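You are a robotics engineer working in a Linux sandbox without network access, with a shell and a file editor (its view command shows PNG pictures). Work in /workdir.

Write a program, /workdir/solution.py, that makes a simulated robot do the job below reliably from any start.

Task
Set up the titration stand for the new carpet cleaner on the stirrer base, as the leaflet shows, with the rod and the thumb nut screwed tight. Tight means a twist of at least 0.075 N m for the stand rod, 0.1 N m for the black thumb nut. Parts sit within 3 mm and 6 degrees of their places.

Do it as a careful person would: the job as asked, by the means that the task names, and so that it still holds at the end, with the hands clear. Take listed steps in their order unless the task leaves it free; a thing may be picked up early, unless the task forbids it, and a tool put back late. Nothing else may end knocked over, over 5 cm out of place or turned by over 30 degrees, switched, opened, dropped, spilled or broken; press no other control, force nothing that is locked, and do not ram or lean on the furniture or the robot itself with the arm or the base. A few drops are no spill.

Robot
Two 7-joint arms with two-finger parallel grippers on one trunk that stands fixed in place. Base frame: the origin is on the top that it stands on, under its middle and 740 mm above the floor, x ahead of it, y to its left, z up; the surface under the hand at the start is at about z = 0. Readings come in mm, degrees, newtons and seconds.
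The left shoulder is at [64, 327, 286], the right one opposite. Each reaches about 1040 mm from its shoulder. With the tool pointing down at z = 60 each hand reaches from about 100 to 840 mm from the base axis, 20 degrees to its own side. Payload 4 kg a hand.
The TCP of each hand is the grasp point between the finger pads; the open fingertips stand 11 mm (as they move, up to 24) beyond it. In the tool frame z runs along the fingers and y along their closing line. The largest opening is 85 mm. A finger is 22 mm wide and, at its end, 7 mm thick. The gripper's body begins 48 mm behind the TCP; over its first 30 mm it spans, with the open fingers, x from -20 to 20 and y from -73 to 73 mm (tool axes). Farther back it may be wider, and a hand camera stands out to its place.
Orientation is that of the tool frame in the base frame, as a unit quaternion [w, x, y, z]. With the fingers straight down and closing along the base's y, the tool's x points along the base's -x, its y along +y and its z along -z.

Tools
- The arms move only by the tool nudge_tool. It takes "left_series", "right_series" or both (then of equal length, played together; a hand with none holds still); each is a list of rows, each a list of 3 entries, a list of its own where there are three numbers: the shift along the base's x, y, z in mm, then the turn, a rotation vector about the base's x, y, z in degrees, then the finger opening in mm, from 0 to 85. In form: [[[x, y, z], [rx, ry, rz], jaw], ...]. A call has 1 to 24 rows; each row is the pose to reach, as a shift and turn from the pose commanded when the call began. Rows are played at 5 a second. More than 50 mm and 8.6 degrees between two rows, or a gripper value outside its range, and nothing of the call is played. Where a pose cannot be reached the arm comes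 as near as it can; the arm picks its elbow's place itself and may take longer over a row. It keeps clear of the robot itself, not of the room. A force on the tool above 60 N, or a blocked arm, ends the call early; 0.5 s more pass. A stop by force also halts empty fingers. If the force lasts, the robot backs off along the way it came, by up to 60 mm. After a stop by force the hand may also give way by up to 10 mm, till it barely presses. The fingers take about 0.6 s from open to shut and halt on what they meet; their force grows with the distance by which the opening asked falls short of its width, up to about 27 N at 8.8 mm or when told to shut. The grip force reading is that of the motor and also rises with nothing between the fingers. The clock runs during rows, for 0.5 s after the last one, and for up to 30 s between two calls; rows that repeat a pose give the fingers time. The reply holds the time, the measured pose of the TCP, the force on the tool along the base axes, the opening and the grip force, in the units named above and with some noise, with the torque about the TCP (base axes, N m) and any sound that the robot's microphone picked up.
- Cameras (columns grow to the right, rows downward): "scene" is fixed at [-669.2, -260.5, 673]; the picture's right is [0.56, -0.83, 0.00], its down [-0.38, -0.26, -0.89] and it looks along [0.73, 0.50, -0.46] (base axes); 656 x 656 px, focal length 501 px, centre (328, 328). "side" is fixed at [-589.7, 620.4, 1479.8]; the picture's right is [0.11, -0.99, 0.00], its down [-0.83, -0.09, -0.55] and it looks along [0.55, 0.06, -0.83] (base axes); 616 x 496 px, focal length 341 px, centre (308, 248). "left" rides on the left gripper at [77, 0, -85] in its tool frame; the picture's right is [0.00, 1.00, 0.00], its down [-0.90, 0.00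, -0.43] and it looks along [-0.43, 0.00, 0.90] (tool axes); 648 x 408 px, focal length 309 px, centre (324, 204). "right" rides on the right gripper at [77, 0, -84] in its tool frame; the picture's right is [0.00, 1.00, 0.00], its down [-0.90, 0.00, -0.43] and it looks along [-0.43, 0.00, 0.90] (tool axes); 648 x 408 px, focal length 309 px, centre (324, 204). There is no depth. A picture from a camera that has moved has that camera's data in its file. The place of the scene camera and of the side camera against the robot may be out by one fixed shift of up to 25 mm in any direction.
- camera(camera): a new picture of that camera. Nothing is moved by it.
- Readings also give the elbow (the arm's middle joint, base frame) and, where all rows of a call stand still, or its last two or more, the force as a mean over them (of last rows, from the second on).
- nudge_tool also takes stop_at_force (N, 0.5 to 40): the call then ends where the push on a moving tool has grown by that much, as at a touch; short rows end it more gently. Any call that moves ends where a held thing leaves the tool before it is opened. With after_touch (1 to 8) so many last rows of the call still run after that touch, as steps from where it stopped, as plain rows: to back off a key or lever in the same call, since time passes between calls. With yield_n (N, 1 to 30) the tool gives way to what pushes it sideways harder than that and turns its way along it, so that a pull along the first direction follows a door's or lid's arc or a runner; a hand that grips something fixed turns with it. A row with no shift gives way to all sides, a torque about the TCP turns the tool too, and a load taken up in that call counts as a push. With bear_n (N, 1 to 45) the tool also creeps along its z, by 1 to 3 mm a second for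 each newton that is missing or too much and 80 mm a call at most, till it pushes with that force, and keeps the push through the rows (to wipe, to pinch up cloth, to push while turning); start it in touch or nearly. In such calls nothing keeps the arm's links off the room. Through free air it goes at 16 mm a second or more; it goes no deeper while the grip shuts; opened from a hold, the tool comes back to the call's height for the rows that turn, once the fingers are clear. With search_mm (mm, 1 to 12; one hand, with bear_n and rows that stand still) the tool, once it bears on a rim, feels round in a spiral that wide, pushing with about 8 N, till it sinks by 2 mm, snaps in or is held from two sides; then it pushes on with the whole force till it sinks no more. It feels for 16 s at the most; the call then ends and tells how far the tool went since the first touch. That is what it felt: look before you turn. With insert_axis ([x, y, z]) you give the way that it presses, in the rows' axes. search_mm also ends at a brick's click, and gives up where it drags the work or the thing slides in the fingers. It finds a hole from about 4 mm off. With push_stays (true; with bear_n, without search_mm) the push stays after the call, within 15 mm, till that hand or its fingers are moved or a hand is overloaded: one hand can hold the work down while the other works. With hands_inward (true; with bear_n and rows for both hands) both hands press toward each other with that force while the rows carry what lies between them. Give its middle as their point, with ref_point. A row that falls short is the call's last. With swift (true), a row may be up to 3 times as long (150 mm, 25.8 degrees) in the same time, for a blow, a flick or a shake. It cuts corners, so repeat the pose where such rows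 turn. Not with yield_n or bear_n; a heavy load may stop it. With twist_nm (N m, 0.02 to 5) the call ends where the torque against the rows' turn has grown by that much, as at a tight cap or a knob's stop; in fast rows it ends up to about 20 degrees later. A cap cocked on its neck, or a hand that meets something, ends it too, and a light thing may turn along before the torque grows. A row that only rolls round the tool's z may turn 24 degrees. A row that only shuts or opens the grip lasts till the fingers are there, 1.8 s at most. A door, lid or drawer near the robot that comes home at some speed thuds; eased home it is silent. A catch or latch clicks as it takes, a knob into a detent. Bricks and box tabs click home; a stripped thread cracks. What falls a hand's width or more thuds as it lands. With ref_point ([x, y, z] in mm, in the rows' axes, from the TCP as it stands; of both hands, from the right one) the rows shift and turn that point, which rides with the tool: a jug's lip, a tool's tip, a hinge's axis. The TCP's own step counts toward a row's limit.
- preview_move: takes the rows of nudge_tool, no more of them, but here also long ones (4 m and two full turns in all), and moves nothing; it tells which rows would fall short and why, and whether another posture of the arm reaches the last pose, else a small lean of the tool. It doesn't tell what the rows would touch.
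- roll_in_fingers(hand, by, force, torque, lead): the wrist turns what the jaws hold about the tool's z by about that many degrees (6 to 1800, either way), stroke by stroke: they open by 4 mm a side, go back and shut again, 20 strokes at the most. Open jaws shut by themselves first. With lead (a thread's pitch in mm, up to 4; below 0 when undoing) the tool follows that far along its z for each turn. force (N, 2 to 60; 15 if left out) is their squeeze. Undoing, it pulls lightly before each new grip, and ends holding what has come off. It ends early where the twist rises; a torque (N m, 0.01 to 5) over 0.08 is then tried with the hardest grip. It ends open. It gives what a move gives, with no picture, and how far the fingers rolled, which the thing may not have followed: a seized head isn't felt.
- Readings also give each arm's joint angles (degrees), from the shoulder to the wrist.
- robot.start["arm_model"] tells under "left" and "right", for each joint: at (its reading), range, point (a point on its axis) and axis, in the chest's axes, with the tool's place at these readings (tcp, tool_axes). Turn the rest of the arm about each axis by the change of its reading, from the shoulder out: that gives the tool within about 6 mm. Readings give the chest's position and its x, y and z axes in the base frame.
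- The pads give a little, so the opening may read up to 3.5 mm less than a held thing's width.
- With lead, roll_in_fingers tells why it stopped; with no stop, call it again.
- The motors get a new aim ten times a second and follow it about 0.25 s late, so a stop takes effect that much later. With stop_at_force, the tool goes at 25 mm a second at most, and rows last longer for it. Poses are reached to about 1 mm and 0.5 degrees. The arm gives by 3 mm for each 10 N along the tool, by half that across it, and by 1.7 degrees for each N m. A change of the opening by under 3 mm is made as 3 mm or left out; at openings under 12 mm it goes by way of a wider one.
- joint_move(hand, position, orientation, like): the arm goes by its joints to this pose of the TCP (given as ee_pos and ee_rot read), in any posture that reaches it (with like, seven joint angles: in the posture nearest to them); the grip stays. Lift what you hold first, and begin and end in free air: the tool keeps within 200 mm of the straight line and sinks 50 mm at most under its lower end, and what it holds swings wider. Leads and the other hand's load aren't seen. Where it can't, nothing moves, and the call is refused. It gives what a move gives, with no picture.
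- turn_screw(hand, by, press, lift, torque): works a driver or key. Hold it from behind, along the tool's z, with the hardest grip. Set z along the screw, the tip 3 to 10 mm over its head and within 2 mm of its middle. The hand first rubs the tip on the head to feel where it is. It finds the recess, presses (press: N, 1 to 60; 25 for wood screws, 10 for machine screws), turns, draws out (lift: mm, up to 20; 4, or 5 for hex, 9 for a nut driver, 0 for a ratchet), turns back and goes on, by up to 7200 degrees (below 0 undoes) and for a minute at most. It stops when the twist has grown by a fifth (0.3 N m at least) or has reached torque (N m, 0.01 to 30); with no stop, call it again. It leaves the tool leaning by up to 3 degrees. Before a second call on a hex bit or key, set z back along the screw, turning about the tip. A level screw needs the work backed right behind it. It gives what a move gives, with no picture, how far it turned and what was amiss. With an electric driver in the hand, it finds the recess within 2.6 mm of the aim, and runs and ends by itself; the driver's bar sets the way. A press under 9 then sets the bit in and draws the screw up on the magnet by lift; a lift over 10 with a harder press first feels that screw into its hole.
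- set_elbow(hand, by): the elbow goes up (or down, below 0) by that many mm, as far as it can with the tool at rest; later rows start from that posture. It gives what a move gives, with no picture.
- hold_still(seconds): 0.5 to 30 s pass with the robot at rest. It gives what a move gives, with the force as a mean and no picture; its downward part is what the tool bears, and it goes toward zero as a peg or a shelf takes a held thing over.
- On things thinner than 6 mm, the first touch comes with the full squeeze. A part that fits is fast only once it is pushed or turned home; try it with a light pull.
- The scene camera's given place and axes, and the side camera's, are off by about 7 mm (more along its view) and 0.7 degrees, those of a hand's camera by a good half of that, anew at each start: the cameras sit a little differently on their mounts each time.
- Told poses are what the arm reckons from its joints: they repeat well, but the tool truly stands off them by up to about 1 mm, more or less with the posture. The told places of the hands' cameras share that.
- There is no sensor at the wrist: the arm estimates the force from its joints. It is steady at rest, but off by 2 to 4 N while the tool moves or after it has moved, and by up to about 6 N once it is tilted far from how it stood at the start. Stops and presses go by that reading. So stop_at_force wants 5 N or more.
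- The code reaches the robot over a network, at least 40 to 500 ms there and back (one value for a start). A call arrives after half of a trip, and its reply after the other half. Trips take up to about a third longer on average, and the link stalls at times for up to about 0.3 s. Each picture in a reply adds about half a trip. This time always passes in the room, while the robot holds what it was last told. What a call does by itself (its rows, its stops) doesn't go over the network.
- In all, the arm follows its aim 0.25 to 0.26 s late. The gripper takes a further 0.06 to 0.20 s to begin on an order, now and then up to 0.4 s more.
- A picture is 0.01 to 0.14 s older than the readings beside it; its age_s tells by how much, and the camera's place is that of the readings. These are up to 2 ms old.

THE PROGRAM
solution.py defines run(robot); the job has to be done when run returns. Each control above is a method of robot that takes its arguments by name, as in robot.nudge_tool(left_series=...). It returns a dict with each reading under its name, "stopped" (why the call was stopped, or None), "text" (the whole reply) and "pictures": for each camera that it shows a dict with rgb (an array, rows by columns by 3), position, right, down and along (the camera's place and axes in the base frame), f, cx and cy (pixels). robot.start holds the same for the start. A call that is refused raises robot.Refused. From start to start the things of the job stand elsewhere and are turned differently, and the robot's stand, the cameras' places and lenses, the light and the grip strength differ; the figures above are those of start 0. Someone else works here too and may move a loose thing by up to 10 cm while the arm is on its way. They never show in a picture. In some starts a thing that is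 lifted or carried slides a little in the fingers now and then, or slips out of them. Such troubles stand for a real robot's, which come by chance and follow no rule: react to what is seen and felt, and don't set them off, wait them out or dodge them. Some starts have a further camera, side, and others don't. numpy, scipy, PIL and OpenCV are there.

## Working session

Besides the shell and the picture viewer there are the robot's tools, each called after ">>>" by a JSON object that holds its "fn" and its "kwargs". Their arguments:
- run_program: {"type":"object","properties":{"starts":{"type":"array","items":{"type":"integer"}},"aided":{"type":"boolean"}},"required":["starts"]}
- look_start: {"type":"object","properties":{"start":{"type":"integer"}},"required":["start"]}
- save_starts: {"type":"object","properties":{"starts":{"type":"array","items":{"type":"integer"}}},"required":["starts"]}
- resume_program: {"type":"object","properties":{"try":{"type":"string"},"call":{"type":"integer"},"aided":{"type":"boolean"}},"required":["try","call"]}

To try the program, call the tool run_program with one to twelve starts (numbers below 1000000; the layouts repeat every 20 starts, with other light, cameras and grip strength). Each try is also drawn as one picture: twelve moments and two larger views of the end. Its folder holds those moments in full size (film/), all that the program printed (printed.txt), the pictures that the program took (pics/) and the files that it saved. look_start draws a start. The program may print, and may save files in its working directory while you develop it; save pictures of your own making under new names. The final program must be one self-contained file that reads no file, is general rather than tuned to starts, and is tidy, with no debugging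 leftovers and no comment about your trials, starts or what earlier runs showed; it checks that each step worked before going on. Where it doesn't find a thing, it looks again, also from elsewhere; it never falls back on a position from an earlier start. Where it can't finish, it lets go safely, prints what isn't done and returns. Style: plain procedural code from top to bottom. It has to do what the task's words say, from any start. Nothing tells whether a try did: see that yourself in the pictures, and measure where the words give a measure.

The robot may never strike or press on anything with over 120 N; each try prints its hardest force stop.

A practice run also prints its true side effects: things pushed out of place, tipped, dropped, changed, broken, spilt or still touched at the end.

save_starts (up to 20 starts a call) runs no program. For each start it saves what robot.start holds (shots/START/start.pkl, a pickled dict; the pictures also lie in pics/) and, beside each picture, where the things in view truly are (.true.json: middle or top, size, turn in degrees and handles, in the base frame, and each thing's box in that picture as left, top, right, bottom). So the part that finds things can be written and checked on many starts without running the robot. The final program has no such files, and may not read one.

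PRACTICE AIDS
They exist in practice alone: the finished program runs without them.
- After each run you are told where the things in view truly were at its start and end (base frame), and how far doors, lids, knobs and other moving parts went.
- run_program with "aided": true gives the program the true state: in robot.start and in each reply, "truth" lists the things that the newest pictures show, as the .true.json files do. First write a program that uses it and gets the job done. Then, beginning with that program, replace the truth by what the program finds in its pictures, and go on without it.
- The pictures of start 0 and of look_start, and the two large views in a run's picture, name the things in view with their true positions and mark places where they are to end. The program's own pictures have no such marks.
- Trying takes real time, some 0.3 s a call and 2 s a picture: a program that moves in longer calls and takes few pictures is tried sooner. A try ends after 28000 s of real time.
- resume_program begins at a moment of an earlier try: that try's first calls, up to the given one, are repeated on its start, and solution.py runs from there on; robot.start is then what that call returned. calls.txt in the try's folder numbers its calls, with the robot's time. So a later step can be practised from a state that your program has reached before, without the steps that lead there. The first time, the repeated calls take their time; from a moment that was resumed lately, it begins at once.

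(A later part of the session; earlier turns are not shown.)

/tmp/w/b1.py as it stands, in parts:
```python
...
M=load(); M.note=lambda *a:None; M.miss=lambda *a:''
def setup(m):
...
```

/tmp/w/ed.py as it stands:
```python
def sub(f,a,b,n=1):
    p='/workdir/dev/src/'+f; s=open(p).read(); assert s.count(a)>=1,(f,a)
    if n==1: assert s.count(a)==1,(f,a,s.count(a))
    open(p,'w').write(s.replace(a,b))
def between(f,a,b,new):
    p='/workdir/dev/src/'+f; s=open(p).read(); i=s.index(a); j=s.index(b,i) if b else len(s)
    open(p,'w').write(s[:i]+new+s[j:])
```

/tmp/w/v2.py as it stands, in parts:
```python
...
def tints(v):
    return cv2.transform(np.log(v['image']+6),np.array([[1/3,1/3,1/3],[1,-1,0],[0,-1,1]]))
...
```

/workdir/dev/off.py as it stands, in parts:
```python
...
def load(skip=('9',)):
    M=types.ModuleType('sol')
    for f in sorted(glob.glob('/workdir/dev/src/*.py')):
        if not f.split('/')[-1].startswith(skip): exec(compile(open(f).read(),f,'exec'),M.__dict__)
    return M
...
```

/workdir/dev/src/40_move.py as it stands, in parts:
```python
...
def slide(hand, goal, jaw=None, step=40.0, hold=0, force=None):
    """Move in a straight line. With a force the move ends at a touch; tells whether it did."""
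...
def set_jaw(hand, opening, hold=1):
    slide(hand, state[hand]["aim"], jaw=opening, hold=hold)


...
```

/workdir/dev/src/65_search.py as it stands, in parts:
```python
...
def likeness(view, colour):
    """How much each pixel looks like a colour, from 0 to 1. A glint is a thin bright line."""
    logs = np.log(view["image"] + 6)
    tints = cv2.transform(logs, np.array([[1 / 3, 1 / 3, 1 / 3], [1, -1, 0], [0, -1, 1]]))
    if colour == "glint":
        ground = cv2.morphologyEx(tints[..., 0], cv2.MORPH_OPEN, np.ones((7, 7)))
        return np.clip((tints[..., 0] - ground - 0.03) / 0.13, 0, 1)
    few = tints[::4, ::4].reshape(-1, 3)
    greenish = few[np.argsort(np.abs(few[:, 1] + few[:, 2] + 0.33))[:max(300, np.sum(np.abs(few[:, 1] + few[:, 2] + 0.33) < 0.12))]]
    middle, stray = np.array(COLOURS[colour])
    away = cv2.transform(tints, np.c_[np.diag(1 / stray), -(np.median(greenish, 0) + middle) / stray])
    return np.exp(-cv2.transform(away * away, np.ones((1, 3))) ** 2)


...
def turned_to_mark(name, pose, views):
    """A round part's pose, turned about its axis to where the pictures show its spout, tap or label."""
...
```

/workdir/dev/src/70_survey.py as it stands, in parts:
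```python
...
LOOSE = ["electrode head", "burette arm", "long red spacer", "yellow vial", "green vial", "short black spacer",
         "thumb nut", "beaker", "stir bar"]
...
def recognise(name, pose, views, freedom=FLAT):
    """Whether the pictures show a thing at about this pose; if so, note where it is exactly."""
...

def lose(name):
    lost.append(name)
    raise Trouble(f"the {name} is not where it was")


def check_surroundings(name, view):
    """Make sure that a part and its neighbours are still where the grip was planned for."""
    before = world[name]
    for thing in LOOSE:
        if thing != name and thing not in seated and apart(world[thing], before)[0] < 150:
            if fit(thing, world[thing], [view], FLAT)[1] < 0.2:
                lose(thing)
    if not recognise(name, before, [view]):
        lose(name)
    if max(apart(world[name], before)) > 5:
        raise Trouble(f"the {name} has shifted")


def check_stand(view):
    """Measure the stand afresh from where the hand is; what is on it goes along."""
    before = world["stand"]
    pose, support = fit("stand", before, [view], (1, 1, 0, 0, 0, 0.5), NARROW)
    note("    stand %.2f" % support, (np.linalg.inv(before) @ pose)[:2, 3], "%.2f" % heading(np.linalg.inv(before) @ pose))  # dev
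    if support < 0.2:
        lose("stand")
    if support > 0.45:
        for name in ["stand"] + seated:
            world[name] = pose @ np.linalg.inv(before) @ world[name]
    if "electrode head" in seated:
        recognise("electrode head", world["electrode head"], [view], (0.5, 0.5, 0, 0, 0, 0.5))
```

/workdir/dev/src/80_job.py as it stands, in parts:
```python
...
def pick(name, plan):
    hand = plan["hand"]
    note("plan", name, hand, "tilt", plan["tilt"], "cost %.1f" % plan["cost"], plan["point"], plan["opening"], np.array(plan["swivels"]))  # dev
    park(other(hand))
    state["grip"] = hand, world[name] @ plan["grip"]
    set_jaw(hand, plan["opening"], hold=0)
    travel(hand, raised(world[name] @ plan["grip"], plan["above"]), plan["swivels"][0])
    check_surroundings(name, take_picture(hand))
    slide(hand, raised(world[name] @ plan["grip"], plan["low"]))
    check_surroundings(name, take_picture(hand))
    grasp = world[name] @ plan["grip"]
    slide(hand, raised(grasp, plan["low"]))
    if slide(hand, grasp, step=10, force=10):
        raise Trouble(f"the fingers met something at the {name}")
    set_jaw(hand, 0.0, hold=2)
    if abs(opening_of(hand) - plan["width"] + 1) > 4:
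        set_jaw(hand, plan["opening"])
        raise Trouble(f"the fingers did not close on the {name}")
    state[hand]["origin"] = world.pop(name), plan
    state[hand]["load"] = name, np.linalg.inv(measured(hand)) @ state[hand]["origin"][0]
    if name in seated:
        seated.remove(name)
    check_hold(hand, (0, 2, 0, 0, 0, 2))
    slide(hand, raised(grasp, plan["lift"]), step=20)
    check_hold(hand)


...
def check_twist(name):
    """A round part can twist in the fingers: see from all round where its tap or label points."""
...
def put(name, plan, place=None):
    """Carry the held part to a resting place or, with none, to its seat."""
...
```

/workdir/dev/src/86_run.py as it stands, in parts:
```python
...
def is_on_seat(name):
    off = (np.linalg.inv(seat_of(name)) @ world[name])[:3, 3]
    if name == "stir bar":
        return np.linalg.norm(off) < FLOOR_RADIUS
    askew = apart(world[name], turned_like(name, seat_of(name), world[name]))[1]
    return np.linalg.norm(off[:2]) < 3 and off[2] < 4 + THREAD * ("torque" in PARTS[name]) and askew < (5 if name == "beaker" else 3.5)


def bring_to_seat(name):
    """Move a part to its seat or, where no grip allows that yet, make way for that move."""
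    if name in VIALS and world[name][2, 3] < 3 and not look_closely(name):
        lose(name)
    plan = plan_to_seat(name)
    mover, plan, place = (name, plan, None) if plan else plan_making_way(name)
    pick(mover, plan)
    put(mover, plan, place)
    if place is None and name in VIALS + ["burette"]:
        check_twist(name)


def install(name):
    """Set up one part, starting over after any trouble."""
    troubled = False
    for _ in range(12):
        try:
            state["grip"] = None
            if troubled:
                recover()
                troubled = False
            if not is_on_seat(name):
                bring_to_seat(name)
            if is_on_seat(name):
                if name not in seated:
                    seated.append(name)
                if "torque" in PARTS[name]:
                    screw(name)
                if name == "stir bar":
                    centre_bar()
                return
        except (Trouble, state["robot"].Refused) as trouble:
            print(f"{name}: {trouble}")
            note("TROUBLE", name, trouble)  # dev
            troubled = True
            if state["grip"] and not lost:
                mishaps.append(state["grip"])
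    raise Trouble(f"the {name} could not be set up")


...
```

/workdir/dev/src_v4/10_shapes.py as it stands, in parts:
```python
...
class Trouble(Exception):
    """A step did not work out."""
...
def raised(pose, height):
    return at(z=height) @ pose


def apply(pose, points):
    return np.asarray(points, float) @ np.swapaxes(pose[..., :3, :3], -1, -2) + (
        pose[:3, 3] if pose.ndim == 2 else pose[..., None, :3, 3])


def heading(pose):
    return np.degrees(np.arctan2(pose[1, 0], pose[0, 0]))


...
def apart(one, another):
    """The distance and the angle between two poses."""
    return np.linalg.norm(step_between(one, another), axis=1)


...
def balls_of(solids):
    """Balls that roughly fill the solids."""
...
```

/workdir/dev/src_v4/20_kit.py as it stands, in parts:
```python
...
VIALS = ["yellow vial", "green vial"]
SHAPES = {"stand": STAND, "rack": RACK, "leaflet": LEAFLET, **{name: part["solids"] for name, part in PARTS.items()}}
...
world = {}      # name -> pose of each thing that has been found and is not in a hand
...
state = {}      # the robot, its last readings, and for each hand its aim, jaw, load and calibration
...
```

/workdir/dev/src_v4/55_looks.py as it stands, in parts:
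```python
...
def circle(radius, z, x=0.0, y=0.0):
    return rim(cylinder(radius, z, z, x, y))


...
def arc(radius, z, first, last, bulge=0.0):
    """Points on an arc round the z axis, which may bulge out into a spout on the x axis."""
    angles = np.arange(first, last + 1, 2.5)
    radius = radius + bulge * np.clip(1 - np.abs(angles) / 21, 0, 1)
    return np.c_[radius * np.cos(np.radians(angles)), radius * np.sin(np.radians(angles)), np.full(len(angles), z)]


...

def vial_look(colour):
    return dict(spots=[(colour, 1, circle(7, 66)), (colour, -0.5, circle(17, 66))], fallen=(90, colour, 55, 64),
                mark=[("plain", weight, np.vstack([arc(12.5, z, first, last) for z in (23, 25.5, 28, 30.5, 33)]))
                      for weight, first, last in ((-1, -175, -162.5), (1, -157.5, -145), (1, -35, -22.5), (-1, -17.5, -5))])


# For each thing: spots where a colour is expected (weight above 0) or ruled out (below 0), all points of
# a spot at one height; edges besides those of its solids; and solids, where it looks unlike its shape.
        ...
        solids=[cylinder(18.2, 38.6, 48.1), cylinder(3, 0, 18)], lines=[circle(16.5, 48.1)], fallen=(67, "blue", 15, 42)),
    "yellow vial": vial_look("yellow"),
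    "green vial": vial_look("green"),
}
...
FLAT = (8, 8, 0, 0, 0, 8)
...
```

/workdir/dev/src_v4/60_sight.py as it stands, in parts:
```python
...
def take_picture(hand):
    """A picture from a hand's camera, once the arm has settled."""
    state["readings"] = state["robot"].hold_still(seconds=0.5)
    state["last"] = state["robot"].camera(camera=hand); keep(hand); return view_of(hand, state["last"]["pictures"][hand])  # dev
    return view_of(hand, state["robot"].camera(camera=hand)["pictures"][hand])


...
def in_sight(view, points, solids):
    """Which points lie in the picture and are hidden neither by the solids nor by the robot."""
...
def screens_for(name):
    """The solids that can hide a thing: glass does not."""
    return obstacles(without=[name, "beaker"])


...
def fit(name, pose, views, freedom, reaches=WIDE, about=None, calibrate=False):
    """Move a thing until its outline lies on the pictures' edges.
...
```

```bash
cd /workdir; cat > /tmp/w/f3.py <<'EOF'
import sys; sys.path.insert(0,'/tmp/w')
from ed import *
between('55_looks.py','def vial_look(colour):','# For each thing: spots','''def vial_look(colour, first, last):
    """A vial has a coloured cap, and a plain label whose print runs between two angles."""
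    stretches = [("plain", 1, -157.5, -22.5), ("ink", 1, first, last), ("ink", -1, first - 9, first - 1.5),
                 ("ink", 1, first + 1.5, first + 9), ("ink", 1, last - 9, last - 1.5), ("ink", -1, last + 1.5, last + 9)]
    return dict(spots=[(colour, 1, circle(7, 66)), (colour, -0.5, circle(17, 66))], fallen=(90, colour, 55, 64),
                mark=[(kind, weight, np.vstack([arc(12.5, z, start, end) for z in (26.5, 28, 29.5)]))
                      for kind, weight, start, end in stretches])


''')
sub('55_looks.py','vial_look("yellow")','vial_look("yellow", -147.8, -31.5)')
sub('55_looks.py','vial_look("green")','vial_look("green", -144.5, -36.2)')
sub('65_search.py','A glint is a thin bright line."""','A glint is a thin bright line, ink a dark one."""')
sub('65_search.py','''    few = tints[::4, ::4]''','''    if colour == "ink":
        ground = cv2.morphologyEx(tints[..., 0], cv2.MORPH_CLOSE, np.ones((7, 7)))
        return np.clip((ground - tints[..., 0] - 0.03) / 0.3, 0, 1)
    few = tints[::4, ::4]''')
between('70_survey.py','def check_surroundings(name, view):','def check_stand(view):','''def is_in_view(name, view):
    """Whether a picture would show a good part of a thing."""
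    return in_sight(view, apply(world[name], balls_of(SHAPES[name])[:, :3]), screens_for(name)).mean() > 0.4


def check_neighbours(name, view):
    """Make sure that the loose things round a part are still where its grip was planned for."""
    for thing in LOOSE:
        if thing != name and thing not in seated and apart(world[thing], world[name])[0] < 150:
            if is_in_view(thing, view) and fit(thing, world[thing], [view], FLAT)[1] < 0.2:
                lose(thing)


def check_place(name, view):
    """Measure a part afresh, and make sure that it is still where its grip was planned for."""
    before = world[name]
    if not recognise(name, before, [view]) and is_in_view(name, view):
        lose(name)
    if max(apart(world[name], before)) > 5:
        raise Trouble(f"the {name} has shifted")


''')
sub('70_survey.py','''    if support < 0.2:
        lose("stand")''','''    if support < 0.2 and is_in_view("stand", view):
        lose("stand")''')
sub('80_job.py','''    check_surroundings(name, take_picture(hand))
    slide(hand, raised(world[name] @ plan["grip"], plan["low"]))
    check_surroundings(name, take_picture(hand))
''','''    view = take_picture(hand)
    check_place(name, view)
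    check_neighbours(name, view)
    slide(hand, raised(world[name] @ plan["grip"], plan["low"]))
    check_place(name, take_picture(hand))
''')
sub('80_job.py','''        set_jaw(hand, plan["opening"])
        raise Trouble(f"the fingers did not close on the {name}")''','''        set_jaw(hand, plan["opening"])
        lose(name)''')
sub('80_job.py','''        raise Trouble(f"the fingers met something at the {name}")
    set_jaw(hand, 0.0, hold=2)''','''        lose(name)
    set_jaw(hand, 0.0, hold=2)''')
sub('86_run.py','if state["grip"] and not lost:','if state["grip"]:')
sub('86_run.py','''    put(mover, plan, place)
    if place is None and name in VIALS + ["burette"]:
        check_twist(name)
''','''    put(mover, plan, place)
''')
sub('86_run.py','for _ in range(12):\n        try:\n            state["grip"]','for attempt in range(12):\n        try:\n            state["grip"]')
sub('86_run.py','''                bring_to_seat(name)
''','''                bring_to_seat(name)
                if name in VIALS + ["burette"] and is_on_seat(name) and attempt < 5:
                    check_twist(name)
''')
EOF
python3 /tmp/w/f3.py; sh dev/build.sh; cd /tmp/w; cat > vt5.py <<'EOF'
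from b1 import *
sets=pickle.load(open('vsets.pkl','rb')); E=[]
for run,name,sel,T in sets:
    views=[setup(m) for m in sel]
    P=M.fit(name,T,views,(1,1,0,0,0,0),M.NARROW)[0]
    E.append(M.heading(np.linalg.inv(T)@M.turned_to_mark(name,P,views)))
E=np.array(E); print(E,E.mean(),E.std(),E[[s[1][0]=='y' for s in sets]].mean())
EOF
python3 vt5.py
```

```text
1747 /workdir/solution.py
[ 0.    0.   -1.25 -2.5  -0.    1.25 -0.    0.   -0.   -0.    1.25 -0.   -0.    1.25  0.   -1.25 -3.75 -1.25  1.25  0.    1.25  0.    0.    1.25  0.    0.    0.   -0.
  0.   -1.25 -2.5   0.  ] -0.19531249999999897 1.1314647154656419 -0.0781249999999984
```

>>> {"fn": "run_program", "kwargs": {"starts": [37,38,40,51,56,59,42,45,46,47], "aided": true}}

```text
start 37: the program ran to its end; ended at 1619 s after 736 calls; force stops 0; side effects: none; picture: runs/031_start37/film.png
truly, at the start (base frame, mm): titration beaker middle [332.0, 309.0, 41.0], turned -119.0 degrees; long red spacer middle [407.0, 99.0, 41.0], turned -98.0 degrees; short black spacer middle [422.0, 374.0, 25.0], turned 125.0 degrees; electrode head middle [401.0, 221.0, 10.0], turned 118.0 degrees; plug-head pH electrode middle [42.0, -177.0, 77.0], turned -135.0 degrees; temperature probe middle [7.0, -212.0, 78.0], turned -135.0 degrees; short burette middle [116.0, -109.0, 140.0], turned -135.0 degrees; burette arm middle [514.0, 185.0, 6.0], turned -29.0 degrees; burette funnel middle [78.0, -141.0, 98.0], turned -135.0 degrees; green cleaner vial middle [486.0, 321.0, 33.0], turned -91.0 degrees; yellow cleaner vial middle [403.0, 5.0, 33.0], turned 116.0 degrees; stand rod middle [149.0, -71.0, 98.0], turned -135.0 degrees; black thumb nut middle [325.0, -121.0, 10.0], turned -143.0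 degrees; leaflet middle [597.0, 3.0, 133.0], turned -135.0 degrees; titration stirrer base middle [222.0, 68.0, 75.0], turned -135.0 degrees
truly, at the end (base frame, mm): titration beaker middle [213.0, 77.0, 86.0], turned -136.0 degrees; large stir bar middle [214.0, 78.0, 53.0], turned 45.0 degrees; long red spacer middle [275.0, 13.0, 86.0], turned -52.0 degrees; short black spacer middle [276.0, 14.0, 171.0], turned 92.0 degrees; electrode head middle [239.0, 51.0, 136.0], turned -135.0 degrees; plug-head pH electrode middle [217.0, 94.0, 129.0], turned -121.0 degrees; temperature probe middle [195.0, 73.0, 130.0], turned 128.0 degrees; short burette middle [228.0, 61.0, 192.0], turned -137.0 degrees; burette arm middle [251.0, 39.0, 201.0], turned -135.0 degrees; burette funnel middle [226.0, 65.0, 278.0], turned -105.0 degrees; green cleaner vial middle [222.0, 149.0, 78.0], turned -136.0 degrees; yellow cleaner vial middle [140.0, 67.0, 78.0], turned -134.0 degrees; stand rod middle [276.0, 14.0, 137.0], turned -90.0 degrees; black thumb nut middle [276.0, 14.0, 217.0], turned -121.0 degrees
truly, parts that move: light switch rocker turns from -7 (shut) to 7 (open) degrees: 7 at the start, 7 to 7 on the way, 7 at the end
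temperature probe: the left hand did not get where it was sent
The titration stand is set up.

start 38: the program ran to its end; ended at 1896 s after 823 calls; force stops 0; side effects: none; picture: runs/031_start38/film.png
truly, at the start (base frame, mm): titration beaker middle [320.0, 408.0, 41.0], turned 37.0 degrees; long red spacer middle [528.0, 210.0, 41.0], turned 87.0 degrees; short black spacer middle [275.0, 228.0, 25.0], turned -103.0 degrees; electrode head middle [439.0, 178.0, 10.0], turned 45.0 degrees; plug-head pH electrode middle [42.0, -177.0, 77.0], turned -135.0 degrees; temperature probe middle [7.0, -212.0, 78.0], turned -135.0 degrees; short burette middle [116.0, -109.0, 140.0], turned -135.0 degrees; burette arm middle [227.0, 326.0, 6.0], turned 149.0 degrees; burette funnel middle [78.0, -141.0, 98.0], turned -135.0 degrees; green cleaner vial middle [357.0, 304.0, 33.0], turned -146.0 degrees; yellow cleaner vial middle [457.0, 384.0, 33.0], turned 88.0 degrees; stand rod middle [149.0, -71.0, 98.0], turned -135.0 degrees; black thumb nut middle [84.0, -43.0, 10.0], turned -46.0 degrees; leaflet middle [534.0, -50.0, 133.0], turned -134.0 degrees; titration stirrer base middle [222.0, 68.0, 75.0], turned -135.0 degrees
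truly, at the end (base frame, mm): titration beaker middle [214.0, 78.0, 86.0], turned -135.0 degrees; large stir bar middle [212.0, 78.0, 53.0], turned 46.0 degrees; long red spacer middle [276.0, 14.0, 86.0], turned 147.0 degrees; short black spacer middle [276.0, 13.0, 171.0], turned -99.0 degrees; electrode head middle [240.0, 51.0, 136.0], turned -135.0 degrees; plug-head pH electrode middle [217.0, 95.0, 129.0], turned -149.0 degrees; temperature probe middle [195.0, 74.0, 130.0], turned -134.0 degrees; short burette middle [229.0, 63.0, 192.0], turned -136.0 degrees; burette arm middle [252.0, 39.0, 201.0], turned -135.0 degrees; burette funnel middle [225.0, 66.0, 278.0], turned -105.0 degrees; green cleaner vial middle [222.0, 149.0, 78.0], turned -133.0 degrees; yellow cleaner vial middle [140.0, 68.0, 78.0], turned -133.0 degrees; stand rod middle [276.0, 14.0, 137.0], turned -90.0 degrees; black thumb nut middle [276.0, 14.0, 217.0], turned -101.0 degrees; leaflet middle [534.0, -50.0, 133.0], turned -134.0 degrees
truly, parts that move: light switch rocker turns from -7 (shut) to 7 (open) degrees: 7 at the start, 7 to 7 on the way, 7 at the end
The titration stand is set up.

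start 40: the program ran to its end; ended at 1791 s after 729 calls; force stops 0; side effects: none; picture: runs/031_start40/film.png
truly, at the start (base frame, mm): titration beaker middle [290.0, 344.0, 41.0], turned 122.0 degrees; large stir bar middle [371.0, 148.0, 4.0], turned 110.0 degrees; long red spacer middle [371.0, 445.0, 41.0], turned 64.0 degrees; short black spacer middle [314.0, 195.0, 25.0], turned 165.0 degrees; electrode head middle [516.0, 259.0, 10.0], turned -11.0 degrees; plug-head pH electrode middle [42.0, -177.0, 77.0], turned -135.0 degrees; temperature probe middle [7.0, -212.0, 78.0], turned -135.0 degrees; short burette middle [116.0, -109.0, 140.0], turned -135.0 degrees; burette arm middle [420.0, 77.0, 6.0], turned -88.0 degrees; burette funnel middle [78.0, -141.0, 98.0], turned -135.0 degrees; green cleaner vial middle [601.0, 325.0, 33.0], turned 134.0 degrees; yellow cleaner vial middle [572.0, 178.0, 33.0], turned -90.0 degrees; stand rod middle [149.0, -71.0, 98.0], turned -135.0 degrees; black thumb nut middle [44.0, -81.0, 10.0], turned 110.0 degrees; leaflet middle [576.0, -6.0, 133.0], turned -135.0 degrees; titration stirrer base middle [222.0, 68.0, 75.0], turned -135.0 degrees
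truly, at the end (base frame, mm): titration beaker middle [211.0, 77.0, 86.0], turned -135.0 degrees; large stir bar middle [212.0, 79.0, 53.0], turned 45.0 degrees; long red spacer middle [277.0, 14.0, 86.0], turned 170.0 degrees; short black spacer middle [277.0, 14.0, 171.0], turned 166.0 degrees; electrode head middle [239.0, 50.0, 136.0], turned -135.0 degrees; plug-head pH electrode middle [216.0, 94.0, 129.0], turned -149.0 degrees; temperature probe middle [195.0, 73.0, 130.0], turned -133.0 degrees; short burette middle [228.0, 62.0, 192.0], turned -135.0 degrees; burette arm middle [250.0, 39.0, 201.0], turned -135.0 degrees; burette funnel middle [226.0, 64.0, 278.0], turned -104.0 degrees; green cleaner vial middle [224.0, 149.0, 78.0], turned -136.0 degrees; yellow cleaner vial middle [141.0, 67.0, 78.0], turned -132.0 degrees; stand rod middle [276.0, 14.0, 137.0], turned -91.0 degrees; black thumb nut middle [276.0, 14.0, 217.0], turned 98.0 degrees
truly, parts that move: light switch rocker turns from -7 (shut) to 7 (open) degrees: 7 at the start, 7 to 7 on the way, 7 at the end
The titration stand is set up.

start 51: the program ran to its end; ended at 1878 s after 854 calls; force stops 0; side effects: none; picture: runs/031_start51/film.png
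truly, at the start (base frame, mm): titration beaker middle [605.0, 297.0, 41.0], turned -17.0 degrees; long red spacer middle [811.0, 494.0, 41.0], turned 67.0 degrees; short black spacer middle [502.0, 240.0, 25.0], turned -60.0 degrees; electrode head middle [680.0, 511.0, 10.0], turned 7.0 degrees; plug-head pH electrode middle [184.0, -35.0, 77.0], turned -135.0 degrees; temperature probe middle [149.0, -71.0, 78.0], turned -135.0 degrees; short burette middle [258.0, 32.0, 140.0], turned -135.0 degrees; burette arm middle [499.0, 488.0, 6.0], turned 125.0 degrees; burette funnel middle [219.0, 0.0, 98.0], turned -135.0 degrees; green cleaner vial middle [452.0, 401.0, 33.0], turned 119.0 degrees; yellow cleaner vial middle [452.0, 327.0, 33.0], turned 63.0 degrees; stand rod middle [290.0, 71.0, 98.0], turned -135.0 degrees; black thumb nut middle [326.0, -87.0, 10.0], turned 105.0 degrees; titration stirrer base middle [363.0, 210.0, 75.0], turned -135.0 degrees; leaflet middle [698.0, 123.0, 133.0], turned -136.0 degrees
truly, at the end (base frame, mm): titration beaker middle [354.0, 221.0, 86.0], turned -134.0 degrees; large stir bar middle [353.0, 220.0, 53.0], turned 45.0 degrees; long red spacer middle [417.0, 155.0, 86.0], turned -7.0 degrees; short black spacer middle [418.0, 156.0, 171.0], turned -147.0 degrees; electrode head middle [381.0, 192.0, 136.0], turned -135.0 degrees; plug-head pH electrode middle [359.0, 235.0, 129.0], turned 31.0 degrees; temperature probe middle [338.0, 214.0, 130.0], turned -75.0 degrees; short burette middle [370.0, 203.0, 192.0], turned -135.0 degrees; burette arm middle [393.0, 181.0, 201.0], turned 45.0 degrees; burette funnel middle [368.0, 206.0, 278.0], turned -104.0 degrees; green cleaner vial middle [365.0, 290.0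, 78.0], turned -133.0 degrees; yellow cleaner vial middle [282.0, 209.0, 78.0], turned -133.0 degrees; black thumb nut middle [417.0, 156.0, 217.0], turned 148.0 degrees; tissue box middle [198.0, -389.0, 85.0], turned -123.0 degrees
truly, parts that move: light switch rocker turns from -7 (shut) to 7 (open) degrees: 7 at the start, 7 to 7 on the way, 7 at the end
The titration stand is set up.

start 56: the program ran to its end; ended at 1629 s after 788 calls; force stops 0; side effects: none; picture: runs/031_start56/film.png
truly, at the start (base frame, mm): titration beaker middle [500.0, 365.0, 41.0], turned -85.0 degrees; large stir bar middle [362.0, 323.0, 4.0], turned -166.0 degrees; long red spacer middle [137.0, 224.0, 41.0], turned 55.0 degrees; short black spacer middle [402.0, 105.0, 25.0], turned -146.0 degrees; electrode head middle [426.0, 212.0, 10.0], turned -171.0 degrees; plug-head pH electrode middle [42.0, -177.0, 77.0], turned -135.0 degrees; temperature probe middle [7.0, -212.0, 78.0], turned -135.0 degrees; short burette middle [116.0, -109.0, 140.0], turned -135.0 degrees; burette arm middle [599.0, 277.0, 6.0], turned -110.0 degrees; burette funnel middle [78.0, -141.0, 98.0], turned -135.0 degrees; green cleaner vial middle [164.0, 280.0, 33.0], turned 177.0 degrees; yellow cleaner vial middle [676.0, 308.0, 33.0], turned 161.0 degrees; stand rod middle [149.0, -71.0, 98.0], turned -135.0 degrees; black thumb nut middle [322.0, 148.0, 10.0], turned -153.0 degrees; leaflet middle [559.0, -29.0, 133.0], turned -135.0 degrees; titration stirrer base middle [222.0, 68.0, 75.0], turned -135.0 degrees
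truly, at the end (base frame, mm): titration beaker middle [213.0, 77.0, 86.0], turned -136.0 degrees; large stir bar middle [211.0, 78.0, 53.0], turned 43.0 degrees; long red spacer middle [275.0, 14.0, 86.0], turned 84.0 degrees; short black spacer middle [276.0, 14.0, 171.0], turned 140.0 degrees; electrode head middle [240.0, 50.0, 136.0], turned -136.0 degrees; plug-head pH electrode middle [219.0, 94.0, 129.0], turned -135.0 degrees; temperature probe middle [197.0, 73.0, 130.0], turned -132.0 degrees; short burette middle [229.0, 62.0, 192.0], turned -136.0 degrees; burette arm middle [251.0, 39.0, 201.0], turned -136.0 degrees; burette funnel middle [226.0, 65.0, 278.0], turned -106.0 degrees; green cleaner vial middle [224.0, 150.0, 78.0], turned -136.0 degrees; yellow cleaner vial middle [141.0, 67.0, 78.0], turned -134.0 degrees; stand rod middle [276.0, 14.0, 137.0], turned -82.0 degrees; black thumb nut middle [276.0, 14.0, 217.0], turned -113.0 degrees
truly, parts that move: light switch rocker turns from -7 (shut) to 7 (open) degrees: 7 at the start, 7 to 7 on the way, 7 at the end
burette arm: the left hand did not get where it was sent
The titration stand is set up.

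start 59: the program ran to its end; ended at 2218 s after 1091 calls; force stops 0; side effects: none; picture: runs/031_start59/film.png
truly, at the start (base frame, mm): titration beaker middle [542.0, 649.0, 41.0], turned 154.0 degrees; large stir bar middle [318.0, 415.0, 4.0], turned -179.0 degrees; long red spacer middle [798.0, 292.0, 41.0], turned -1.0 degrees; short black spacer middle [631.0, 518.0, 25.0], turned 140.0 degrees; electrode head middle [646.0, 338.0, 10.0], turned 3.0 degrees; plug-head pH electrode middle [184.0, -35.0, 77.0], turned -135.0 degrees; temperature probe middle [149.0, -71.0, 78.0], turned -135.0 degrees; short burette middle [258.0, 32.0, 140.0], turned -135.0 degrees; burette arm middle [425.0, 382.0, 6.0], turned -55.0 degrees; burette funnel middle [219.0, 0.0, 98.0], turned -135.0 degrees; green cleaner vial middle [836.0, 355.0, 33.0], turned 110.0 degrees; yellow cleaner vial middle [467.0, 469.0, 33.0], turned -120.0 degrees; stand rod middle [290.0, 71.0, 98.0], turned -135.0 degrees; black thumb nut middle [447.0, 74.0, 10.0], turned 132.0 degrees; titration stirrer base middle [363.0, 210.0, 75.0], turned -135.0 degrees; leaflet middle [649.0, 64.0, 133.0], turned -134.0 degrees
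truly, at the end (base frame, mm): titration beaker middle [353.0, 218.0, 86.0], turned -133.0 degrees; large stir bar middle [352.0, 219.0, 53.0], turned -136.0 degrees; long red spacer middle [418.0, 155.0, 86.0], turned 0.0 degrees; short black spacer middle [418.0, 155.0, 171.0], turned 95.0 degrees; electrode head middle [381.0, 191.0, 136.0], turned -134.0 degrees; plug-head pH electrode middle [357.0, 233.0, 129.0], turned 31.0 degrees; temperature probe middle [335.0, 213.0, 130.0], turned -74.0 degrees; short burette middle [370.0, 202.0, 192.0], turned -134.0 degrees; burette arm middle [392.0, 179.0, 201.0], turned -134.0 degrees; burette funnel middle [367.0, 204.0, 278.0], turned -89.0 degrees; green cleaner vial middle [364.0, 291.0, 78.0], turned -133.0 degrees; yellow cleaner vial middle [282.0, 209.0, 78.0], turned -136.0 degrees; stand rod middle [417.0, 156.0, 137.0], turned -60.0 degrees; black thumb nut middle [417.0, 156.0, 217.0], turned 62.0 degrees; tissue box middle [198.0, -389.0, 85.0], turned -123.0 degrees
truly, parts that move: light switch rocker turns from -7 (shut) to 7 (open) degrees: 7 at the start, 7 to 7 on the way, 7 at the end
electrode head: the electrode head does not go down
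The titration stand is set up.

start 42: the program ran to its end; ended at 1969 s after 932 calls; force stops 0; side effects: none; picture: runs/031_start42/film.png
truly, at the start (base frame, mm): titration beaker middle [365.0, 334.0, 41.0], turned 12.0 degrees; long red spacer middle [151.0, 350.0, 41.0], turned -112.0 degrees; short black spacer middle [487.0, 271.0, 25.0], turned 32.0 degrees; electrode head middle [143.0, 167.0, 10.0], turned 117.0 degrees; plug-head pH electrode middle [355.0, -395.0, 77.0], turned -90.0 degrees; temperature probe middle [355.0, -445.0, 78.0], turned -90.0 degrees; short burette middle [359.0, -295.0, 140.0], turned -90.0 degrees; burette arm middle [442.0, 61.0, 6.0], turned -159.0 degrees; burette funnel middle [355.0, -345.0, 98.0], turned -90.0 degrees; green cleaner vial middle [373.0, 264.0, 33.0], turned 178.0 degrees; yellow cleaner vial middle [355.0, 405.0, 33.0], turned 38.0 degrees; stand rod middle [355.0, -245.0, 98.0], turned -90.0 degrees; black thumb nut middle [220.0, -259.0, 10.0], turned 174.0 degrees; leaflet middle [616.0, 75.0, 133.0], turned -90.0 degrees; titration stirrer base middle [308.0, -95.0, 75.0], turned -90.0 degrees; light switch rocker middle [735.0, 350.0, 453.0], turned to 7.0 degrees (shut -7.0, open 7.0)
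truly, at the end (base frame, mm): titration beaker middle [296.0, -94.0, 86.0], turned -91.0 degrees; large stir bar middle [296.0, -93.0, 53.0], turned -90.0 degrees; long red spacer middle [385.0, -96.0, 86.0], turned -173.0 degrees; short black spacer middle [385.0, -95.0, 171.0], turned -43.0 degrees; electrode head middle [333.0, -95.0, 136.0], turned -90.0 degrees; plug-head pH electrode middle [285.0, -82.0, 129.0], turned 76.0 degrees; temperature probe middle [285.0, -112.0, 130.0], turned 0.0 degrees; short burette middle [317.0, -95.0, 192.0], turned -89.0 degrees; burette arm middle [348.0, -95.0, 201.0], turned 90.0 degrees; burette funnel middle [312.0, -95.0, 278.0], turned -45.0 degrees; green cleaner vial middle [252.0, -37.0, 78.0], turned -90.0 degrees; yellow cleaner vial middle [252.0, -153.0, 78.0], turned -87.0 degrees; stand rod middle [385.0, -95.0, 137.0], turned -113.0 degrees; black thumb nut middle [385.0, -95.0, 217.0], turned -173.0 degrees
truly, parts that move: light switch rocker turns from -7 (shut) to 7 (open) degrees: 7 at the start, 7 to 7 on the way, 7 at the end
long red spacer: the long red spacer is not where it was
The titration stand is set up.

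start 45: the program ran to its end; ended at 1489 s after 667 calls; force stops 0; side effects: none; picture: runs/031_start45/film.png
truly, at the start (base frame, mm): titration beaker middle [458.0, 469.0, 41.0], turned -128.0 degrees; large stir bar middle [627.0, 311.0, 4.0], turned 52.0 degrees; long red spacer middle [521.0, 170.0, 41.0], turned 73.0 degrees; short black spacer middle [437.0, 574.0, 25.0], turned 67.0 degrees; electrode head middle [664.0, 469.0, 10.0], turned 159.0 degrees; plug-head pH electrode middle [184.0, -35.0, 77.0], turned -135.0 degrees; temperature probe middle [148.0, -71.0, 78.0], turned -135.0 degrees; short burette middle [258.0, 32.0, 140.0], turned -135.0 degrees; burette arm middle [370.0, 18.0, 6.0], turned -146.0 degrees; burette funnel middle [219.0, 0.0, 98.0], turned -135.0 degrees; green cleaner vial middle [252.0, 428.0, 33.0], turned 156.0 degrees; yellow cleaner vial middle [563.0, 356.0, 33.0], turned -151.0 degrees; stand rod middle [290.0, 71.0, 98.0], turned -135.0 degrees; black thumb nut middle [205.0, 247.0, 10.0], turned 176.0 degrees; titration stirrer base middle [363.0, 210.0, 75.0], turned -135.0 degrees; leaflet middle [701.0, 113.0, 133.0], turned -135.0 degrees
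truly, at the end (base frame, mm): titration beaker middle [353.0, 218.0, 86.0], turned -133.0 degrees; large stir bar middle [353.0, 219.0, 53.0], turned 46.0 degrees; long red spacer middle [417.0, 156.0, 86.0], turned 12.0 degrees; short black spacer middle [418.0, 155.0, 171.0], turned 6.0 degrees; electrode head middle [380.0, 191.0, 136.0], turned -134.0 degrees; plug-head pH electrode middle [357.0, 234.0, 129.0], turned 31.0 degrees; temperature probe middle [335.0, 212.0, 130.0], turned -59.0 degrees; short burette middle [369.0, 202.0, 192.0], turned -134.0 degrees; burette arm middle [391.0, 180.0, 201.0], turned -134.0 degrees; burette funnel middle [366.0, 205.0, 278.0], turned -88.0 degrees; green cleaner vial middle [365.0, 291.0, 78.0], turned -136.0 degrees; yellow cleaner vial middle [282.0, 208.0, 78.0], turned -136.0 degrees; stand rod middle [417.0, 155.0, 137.0], turned -56.0 degrees; black thumb nut middle [417.0, 155.0, 217.0], turned 2.0 degrees; tissue box middle [198.0, -389.0, 85.0], turned -123.0 degrees
truly, parts that move: light switch rocker turns from -7 (shut) to 7 (open) degrees: 7 at the start, 7 to 7 on the way, 7 at the end
The titration stand is set up.

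start 46: the program ran to its end; ended at 1557 s after 705 calls; force stops 0; side effects: none; picture: runs/031_start46/film.png
truly, at the start (base frame, mm): titration beaker middle [348.0, 436.0, 41.0], turned 48.0 degrees; large stir bar middle [582.0, 454.0, 4.0], turned -69.0 degrees; long red spacer middle [484.0, 510.0, 41.0], turned -90.0 degrees; short black spacer middle [668.0, 640.0, 25.0], turned 72.0 degrees; electrode head middle [580.0, 329.0, 10.0], turned 58.0 degrees; plug-head pH electrode middle [184.0, -35.0, 77.0], turned -135.0 degrees; temperature probe middle [149.0, -71.0, 78.0], turned -135.0 degrees; short burette middle [258.0, 32.0, 140.0], turned -135.0 degrees; burette arm middle [483.0, 279.0, 6.0], turned -116.0 degrees; burette funnel middle [219.0, 0.0, 98.0], turned -135.0 degrees; green cleaner vial middle [688.0, 347.0, 33.0], turned 78.0 degrees; yellow cleaner vial middle [710.0, 504.0, 33.0], turned -37.0 degrees; stand rod middle [290.0, 71.0, 98.0], turned -135.0 degrees; black thumb nut middle [493.0, 116.0, 10.0], turned 6.0 degrees; titration stirrer base middle [363.0, 210.0, 75.0], turned -135.0 degrees; leaflet middle [700.0, 113.0, 133.0], turned -135.0 degrees
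truly, at the end (base frame, mm): titration beaker middle [353.0, 221.0, 86.0], turned -137.0 degrees; large stir bar middle [352.0, 220.0, 53.0], turned 45.0 degrees; long red spacer middle [416.0, 156.0, 86.0], turned -149.0 degrees; short black spacer middle [417.0, 156.0, 171.0], turned 12.0 degrees; electrode head middle [381.0, 193.0, 136.0], turned -136.0 degrees; plug-head pH electrode middle [358.0, 237.0, 129.0], turned 30.0 degrees; temperature probe middle [337.0, 216.0, 130.0], turned -60.0 degrees; short burette middle [370.0, 204.0, 192.0], turned -135.0 degrees; burette arm middle [392.0, 182.0, 201.0], turned -136.0 degrees; burette funnel middle [367.0, 207.0, 278.0], turned -106.0 degrees; green cleaner vial middle [364.0, 292.0, 78.0], turned -135.0 degrees; yellow cleaner vial middle [282.0, 209.0, 78.0], turned -137.0 degrees; stand rod middle [417.0, 156.0, 137.0], turned -52.0 degrees; black thumb nut middle [417.0, 156.0, 217.0], turned -83.0 degrees; tissue box middle [198.0, -389.0, 85.0], turned -123.0 degrees
truly, parts that move: light switch rocker turns from -7 (shut) to 7 (open) degrees: 7 at the start, 7 to 7 on the way, 7 at the end
electrode head: the electrode head is not where it was
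The titration stand is set up.

start 47: the program ran to its end; ended at 1633 s after 705 calls; force stops 0; side effects: none; picture: runs/031_start47/film.png
truly, at the start (base frame, mm): titration beaker middle [795.0, 418.0, 41.0], turned -164.0 degrees; long red spacer middle [562.0, 180.0, 41.0], turned -38.0 degrees; short black spacer middle [708.0, 388.0, 25.0], turned -166.0 degrees; electrode head middle [532.0, 317.0, 10.0], turned -179.0 degrees; plug-head pH electrode middle [184.0, -35.0, 77.0], turned -135.0 degrees; temperature probe middle [149.0, -71.0, 78.0], turned -135.0 degrees; short burette middle [258.0, 32.0, 140.0], turned -135.0 degrees; burette arm middle [378.0, 428.0, 6.0], turned 57.0 degrees; burette funnel middle [219.0, 0.0, 98.0], turned -135.0 degrees; green cleaner vial middle [622.0, 395.0, 33.0], turned 44.0 degrees; yellow cleaner vial middle [611.0, 462.0, 33.0], turned -119.0 degrees; stand rod middle [290.0, 71.0, 98.0], turned -135.0 degrees; black thumb nut middle [381.0, 33.0, 10.0], turned -86.0 degrees; titration stirrer base middle [363.0, 210.0, 75.0], turned -135.0 degrees
truly, at the end (base frame, mm): titration beaker middle [354.0, 219.0, 86.0], turned -137.0 degrees; large stir bar middle [355.0, 219.0, 53.0], turned 42.0 degrees; long red spacer middle [417.0, 155.0, 86.0], turned -22.0 degrees; short black spacer middle [418.0, 155.0, 171.0], turned 166.0 degrees; electrode head middle [381.0, 191.0, 136.0], turned -135.0 degrees; plug-head pH electrode middle [358.0, 234.0, 129.0], turned 30.0 degrees; temperature probe middle [337.0, 214.0, 130.0], turned -75.0 degrees; short burette middle [370.0, 203.0, 192.0], turned -135.0 degrees; burette arm middle [393.0, 180.0, 201.0], turned 45.0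 degrees; burette funnel middle [367.0, 206.0, 278.0], turned -90.0 degrees; green cleaner vial middle [364.0, 290.0, 78.0], turned -135.0 degrees; yellow cleaner vial middle [281.0, 208.0, 78.0], turned -134.0 degrees; stand rod middle [417.0, 156.0, 137.0], turned -58.0 degrees; black thumb nut middle [417.0, 156.0, 217.0], turned -112.0 degrees; tissue box middle [198.0, -389.0, 85.0], turned -123.0 degrees
truly, parts that move: light switch rocker turns from -7 (shut) to 7 (open) degrees: 7 at the start, 7 to 7 on the way, 7 at the end
The titration stand is set up.
```

```bash
cd /workdir; for s in 37 56; do grep -B5 -A0 "arrival" runs/031_start$s/log.txt | cut -c1-260; grep -A14 "arrival" runs/031_start$s/log.txt | grep -i "hand\b" | cut -c1-300;  grep -A7 TROUBLE runs/031_start$s/log.txt | cut -c1-200; done; echo; grep -n "electrode head" runs/031_start59/log.txt | head -24 | cut -c1-200; awk '/plan electrode head/{f=1} f' runs/031_start59/log.txt | grep "down" | head -8 | cut -c1-200; grep -h " twist [ybg]" runs/031*/log.txt | awk '{printf "%s %s/%s/%s; ", $3, $(NF-9), $(NF-8), $(NF-2)}'
```

```text
 693.4     recognise electrode head 0.79 err [-0.5  0.   0. ] yaw 0 tilt 0
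 693.4 plan temperature probe left tilt -12.0 cost 3.2 (0, 108) 32 [0. 0.]
 701.2     recognise temperature probe 0.76 err [ 0.1 -0.4  0. ] yaw 0 tilt 0
 703.4     recognise temperature probe 0.83 err [0.1 0.  0. ] yaw 0 tilt 0
 709.5     hold temperature probe 0.41 op 13.5 [-0.  -0.5  0. ] err [ 1.6 -0.2 -0. ] yaw 0 tilt 1
 711.1   arrival left 25.2325036655972 0.06853286381022425 stopped in row 5 (left hand): the held thing left the tool; the commanded pose is now the measured one time_s: 711.1
 711.1   arrival left 25.2325036655972 0.06853286381022425 stopped in row 5 (left hand): the held thing left the tool; the commanded pose is now the measured one time_s: 711.1
 711.1 TROUBLE temperature probe the left hand did not get where it was sent
 711.1 TROUBLE temperature probe the left hand did not get where it was sent
 772.9     recognise temperature probe 0.87 err [-0.1 -0.7  0. ] yaw -8 tilt 0
 836.0     recognise temperature probe 0.91 err [ 0.4 -0.7  0. ] yaw -8 tilt 0
 836.0 plan temperature probe left tilt 12.0 cost 3.4 (0, 108) 32 [0. 0.]
 854.1     recognise temperature probe 0.85 err [ 0.1 -0.5  0. ] yaw -8 tilt 0
 856.2     recognise temperature probe 0.80 err [ 0.2 -0.7  0. ] yaw -8 tilt 0
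 862.3     hold temperature probe 0.69 op 13.5 [-0. -1.  0.] err [-0.6 -0.7  0. ] yaw -8 tilt 0
 865.5     hold temperature probe 0.81 op 13.5 [-0.   0.1 -0.4] err [-0.2 -0.4  0.2] yaw -8 tilt 0
 919.4   twist burette 4 -0.5 err [ 1.2 -0.6  0. ] yaw 0 tilt 0
 919.4 plan burette arm left tilt 0.0 cost 2.0 (0, 6) 48 [0. 0.]
 934.1     recognise burette arm 0.87 err [ 0.4 -0.6  0. ] yaw 0 tilt 0
 936.5     recognise burette arm 0.95 err [ 0.2 -0.4  0. ] yaw 0 tilt 0
 941.4     hold burette arm 0.93 op 30.0 [-0.   0.1  0. ] err [ 0.1  0.4 -0. ] yaw 0 tilt 0
 942.7   arrival left 35.95000177414577 0.26813344922738 stopped in row 5 (left hand): the held thing left the tool; the commanded pose is now the measured one time_s: 942.7
 942.7   arrival left 35.95000177414577 0.26813344922738 stopped in row 5 (left hand): the held thing left the tool; the commanded pose is now the measured one time_s: 942.7
 942.7 TROUBLE burette arm the left hand did not get where it was sent
 942.7 TROUBLE burette arm the left hand did not get where it was sent
 971.0     find burette arm  0.68 0.85 err [ 0.3 -0.2  0. ] yaw 180 tilt 0
1004.6     find burette arm  0.68 0.96 err [ 0.2 -0.1  0. ] yaw -0 tilt 0
1004.6 plan burette arm left tilt 0.0 cost 3.1 (0, 6) 48 [0. 0.]
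1014.2     recognise burette arm 0.86 err [ 0.4 -0.1  0. ] yaw -0 tilt 0
1016.5     recognise burette arm 0.95 err [0.2 0.1 0. ] yaw -0 tilt 0
1021.4     hold burette arm 0.92 op 30.0 [-0.   0.6 -0. ] err [0.2 0.5 0. ] yaw 0 tilt 0
1024.3     hold burette arm 0.95 op 30.0 [-0.   0.4  0. ] err [0.2 0.1 0.3] yaw 0 tilt 0

10: 163.5     find electrode head  0.86 0.99 err [-0.5 -1.1  0. ] yaw -0 tilt 0
77: 695.2 plan electrode head left tilt -12.0 cost 2.5 (26, 10) 76 [0. 0.]
78: 708.0     recognise electrode head 0.92 err [-0.2 -1.1  0. ] yaw -0 tilt 0
79: 710.7     recognise electrode head 0.95 err [ 0.4 -1.4  0. ] yaw -0 tilt 0
80: 716.8     hold electrode head 0.92 op 58.0 [-0.   0.4  0. ] err [ 0.7 -1.4 -0. ] yaw -0 tilt 0
81: 720.3     hold electrode head 0.55 op 58.0 [ 0.  -0.  -0.4] err [ 0.2 -1.6 -0.6] yaw -0 tilt 0
82: 731.0     hold electrode head 0.44 op 58.0 [0.  0.7 0.1] err [-2.2  1.9 -0.1] yaw 0 tilt 0
85: 742.6     hold electrode head 0.45 op 58.0 [ 0.  -0.2  0.4] err [-2.3  1.4  0.4] yaw -0 tilt 0
146: 983.8 TROUBLE electrode head the electrode head does not go down
148:1015.7 plan electrode head left tilt 18.0 cost 3.3 (26, 10) 76 [0. 0.]
149:1028.0     recognise electrode head 0.95 err [-0.8 -0.5  0. ] yaw -0 tilt 0
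150:1030.8     recognise electrode head 0.96 err [-0.6 -0.4  0. ] yaw -0 tilt 0
151:1037.1     hold electrode head 0.93 op 58.0 [ 0.  -0.5  0. ] err [-0.2 -0.4  0. ] yaw -0 tilt 0
152:1040.6     hold electrode head 0.68 op 58.0 [ 0.   0.2 -0.2] err [-0.3 -0.7 -0.4] yaw -0 tilt 0
153:1057.0     hold electrode head 0.42 op 58.0 [-0.  -0.   1.3] err [-1.2  1.3  1.2] yaw -0 tilt 0
156:1068.3     hold electrode head 0.38 op 58.0 [ 0.  -0.1 -0.3] err [-0.6  1.7  0.4] yaw 0 tilt 0
190:1212.0 SEAT electrode head err [ -0.5   2.  -80. ] yaw -0 tilt 0
191:1213.2     recognise electrode head 0.91 err [ 0.3 -0.9  0. ] yaw 0 tilt 0
199:1249.2     recognise electrode head 0.88 err [-0.5 -0.6  0. ] yaw 0 tilt 0
210:1302.1     recognise electrode head 0.93 err [-0.7 -0.6  0. ] yaw 0 tilt 0
221:1347.3     recognise electrode head 0.88 err [-0.8 -0.1  0. ] yaw -0 tilt 0
232:1389.8     recognise electrode head 0.87 err [-1.  -0.4  0. ] yaw 0 tilt 0
246:1467.2     recognise electrode head 0.66 err [-0.9 -0.2  0. ] yaw 0 tilt 0
268:1556.2     recognise electrode head 0.65 err [-1.2  0.2  0. ] yaw 0 tilt 0
 740.5     down 75.7 [0. 0.] lag [-0.3 -0.1] [0.6 0.2] [-2.0, -1.7, 0.4] stopped in row 6 (left hand): the force on the tool changed 
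 746.2     down 76.0 [0. 0.] lag [-0.1 -0.4] [ 0.6 -0.1] [-0.6, 0.9, 0.6] stopped in row 5 (left hand): the force on the tool changed 
 750.2     down 76.0 [-0.2  0.2] lag [-0.3  0.2] [0.7 0.1] [-1.6, 1.0, 1.0] stopped in row 5 (left hand): the force on the tool changed 
 754.2     down 76.1 [ 0.  -0.4] lag [-0.1 -0.7] [ 0.3 -0.2] [-1.7, -1.4, 1.9] stopped in row 5 (left hand): the force on the tool changed 
 758.3     down 75.8 [0.3 0.4] lag [ 0.2 -0.2] [ 0.7 -0.3] [-2.5, -0.2, 1.7] stopped in row 6 (left hand): the force on the tool changed 
 762.5     down 75.9 [-0.6 -0.1] lag [-0.3  0. ] [ 0.7 -0.1] [-1.4, -0.8, 2.2] stopped in row 6 (left hand): the force on the tool changed 
 766.4     down 76.1 [ 0.6 -0.4] lag [-0.2  0. ] [ 0.4 -0.1] [-2.3, -1.5, 1.9] stopped in row 5 (left hand): the force on the tool changed 
 770.5     down 76.0 [-0.2  0.7] lag [-0.1  0.5] [ 0.6 -0.5] [-1.2, 0.1, 2.0] stopped in row 6 (left hand): the force on the tool changed 
burette -2.9/err/-1; yellow 0.0/err/-1; green -1.2/err/-0; burette err/[/1; yellow err/[/-3; green err/[/16; green err/[/-2; green 1.3/err/-1; burette err/[/1; yellow -5.0/err/-3; yellow err/[/-2; green -2.5/err/-2; burette 0.9/err/0; yellow -5.0/err/-3; yellow 1.2/err/-2; green err/[/-7; green 7.5/err/1; green err/[/-5; green 5.0/err/-0; green -2.5/err/-3; burette -0.1/err/0; yellow -1.2/err/-0; green -1.2/err/-0; burette 1.8/err/1; yellow -2.5/err/-1; green -1.2/err/-1; burette 0.7/err/1; yellow -1.2/err/-2; green err/[/0; burette -0.7/err/-0; yellow 8.7/err/-1; yellow -0.0/err/-2; green 0.0/err/-2; burette err/[/0; yellow err/[/-1; yellow -1.2/err/-2; green err/[/-1; burette -0.9/err/-1; yellow -1.2/err/-0; green -3.7/err/-3; green 1.2/err/-1; 
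```

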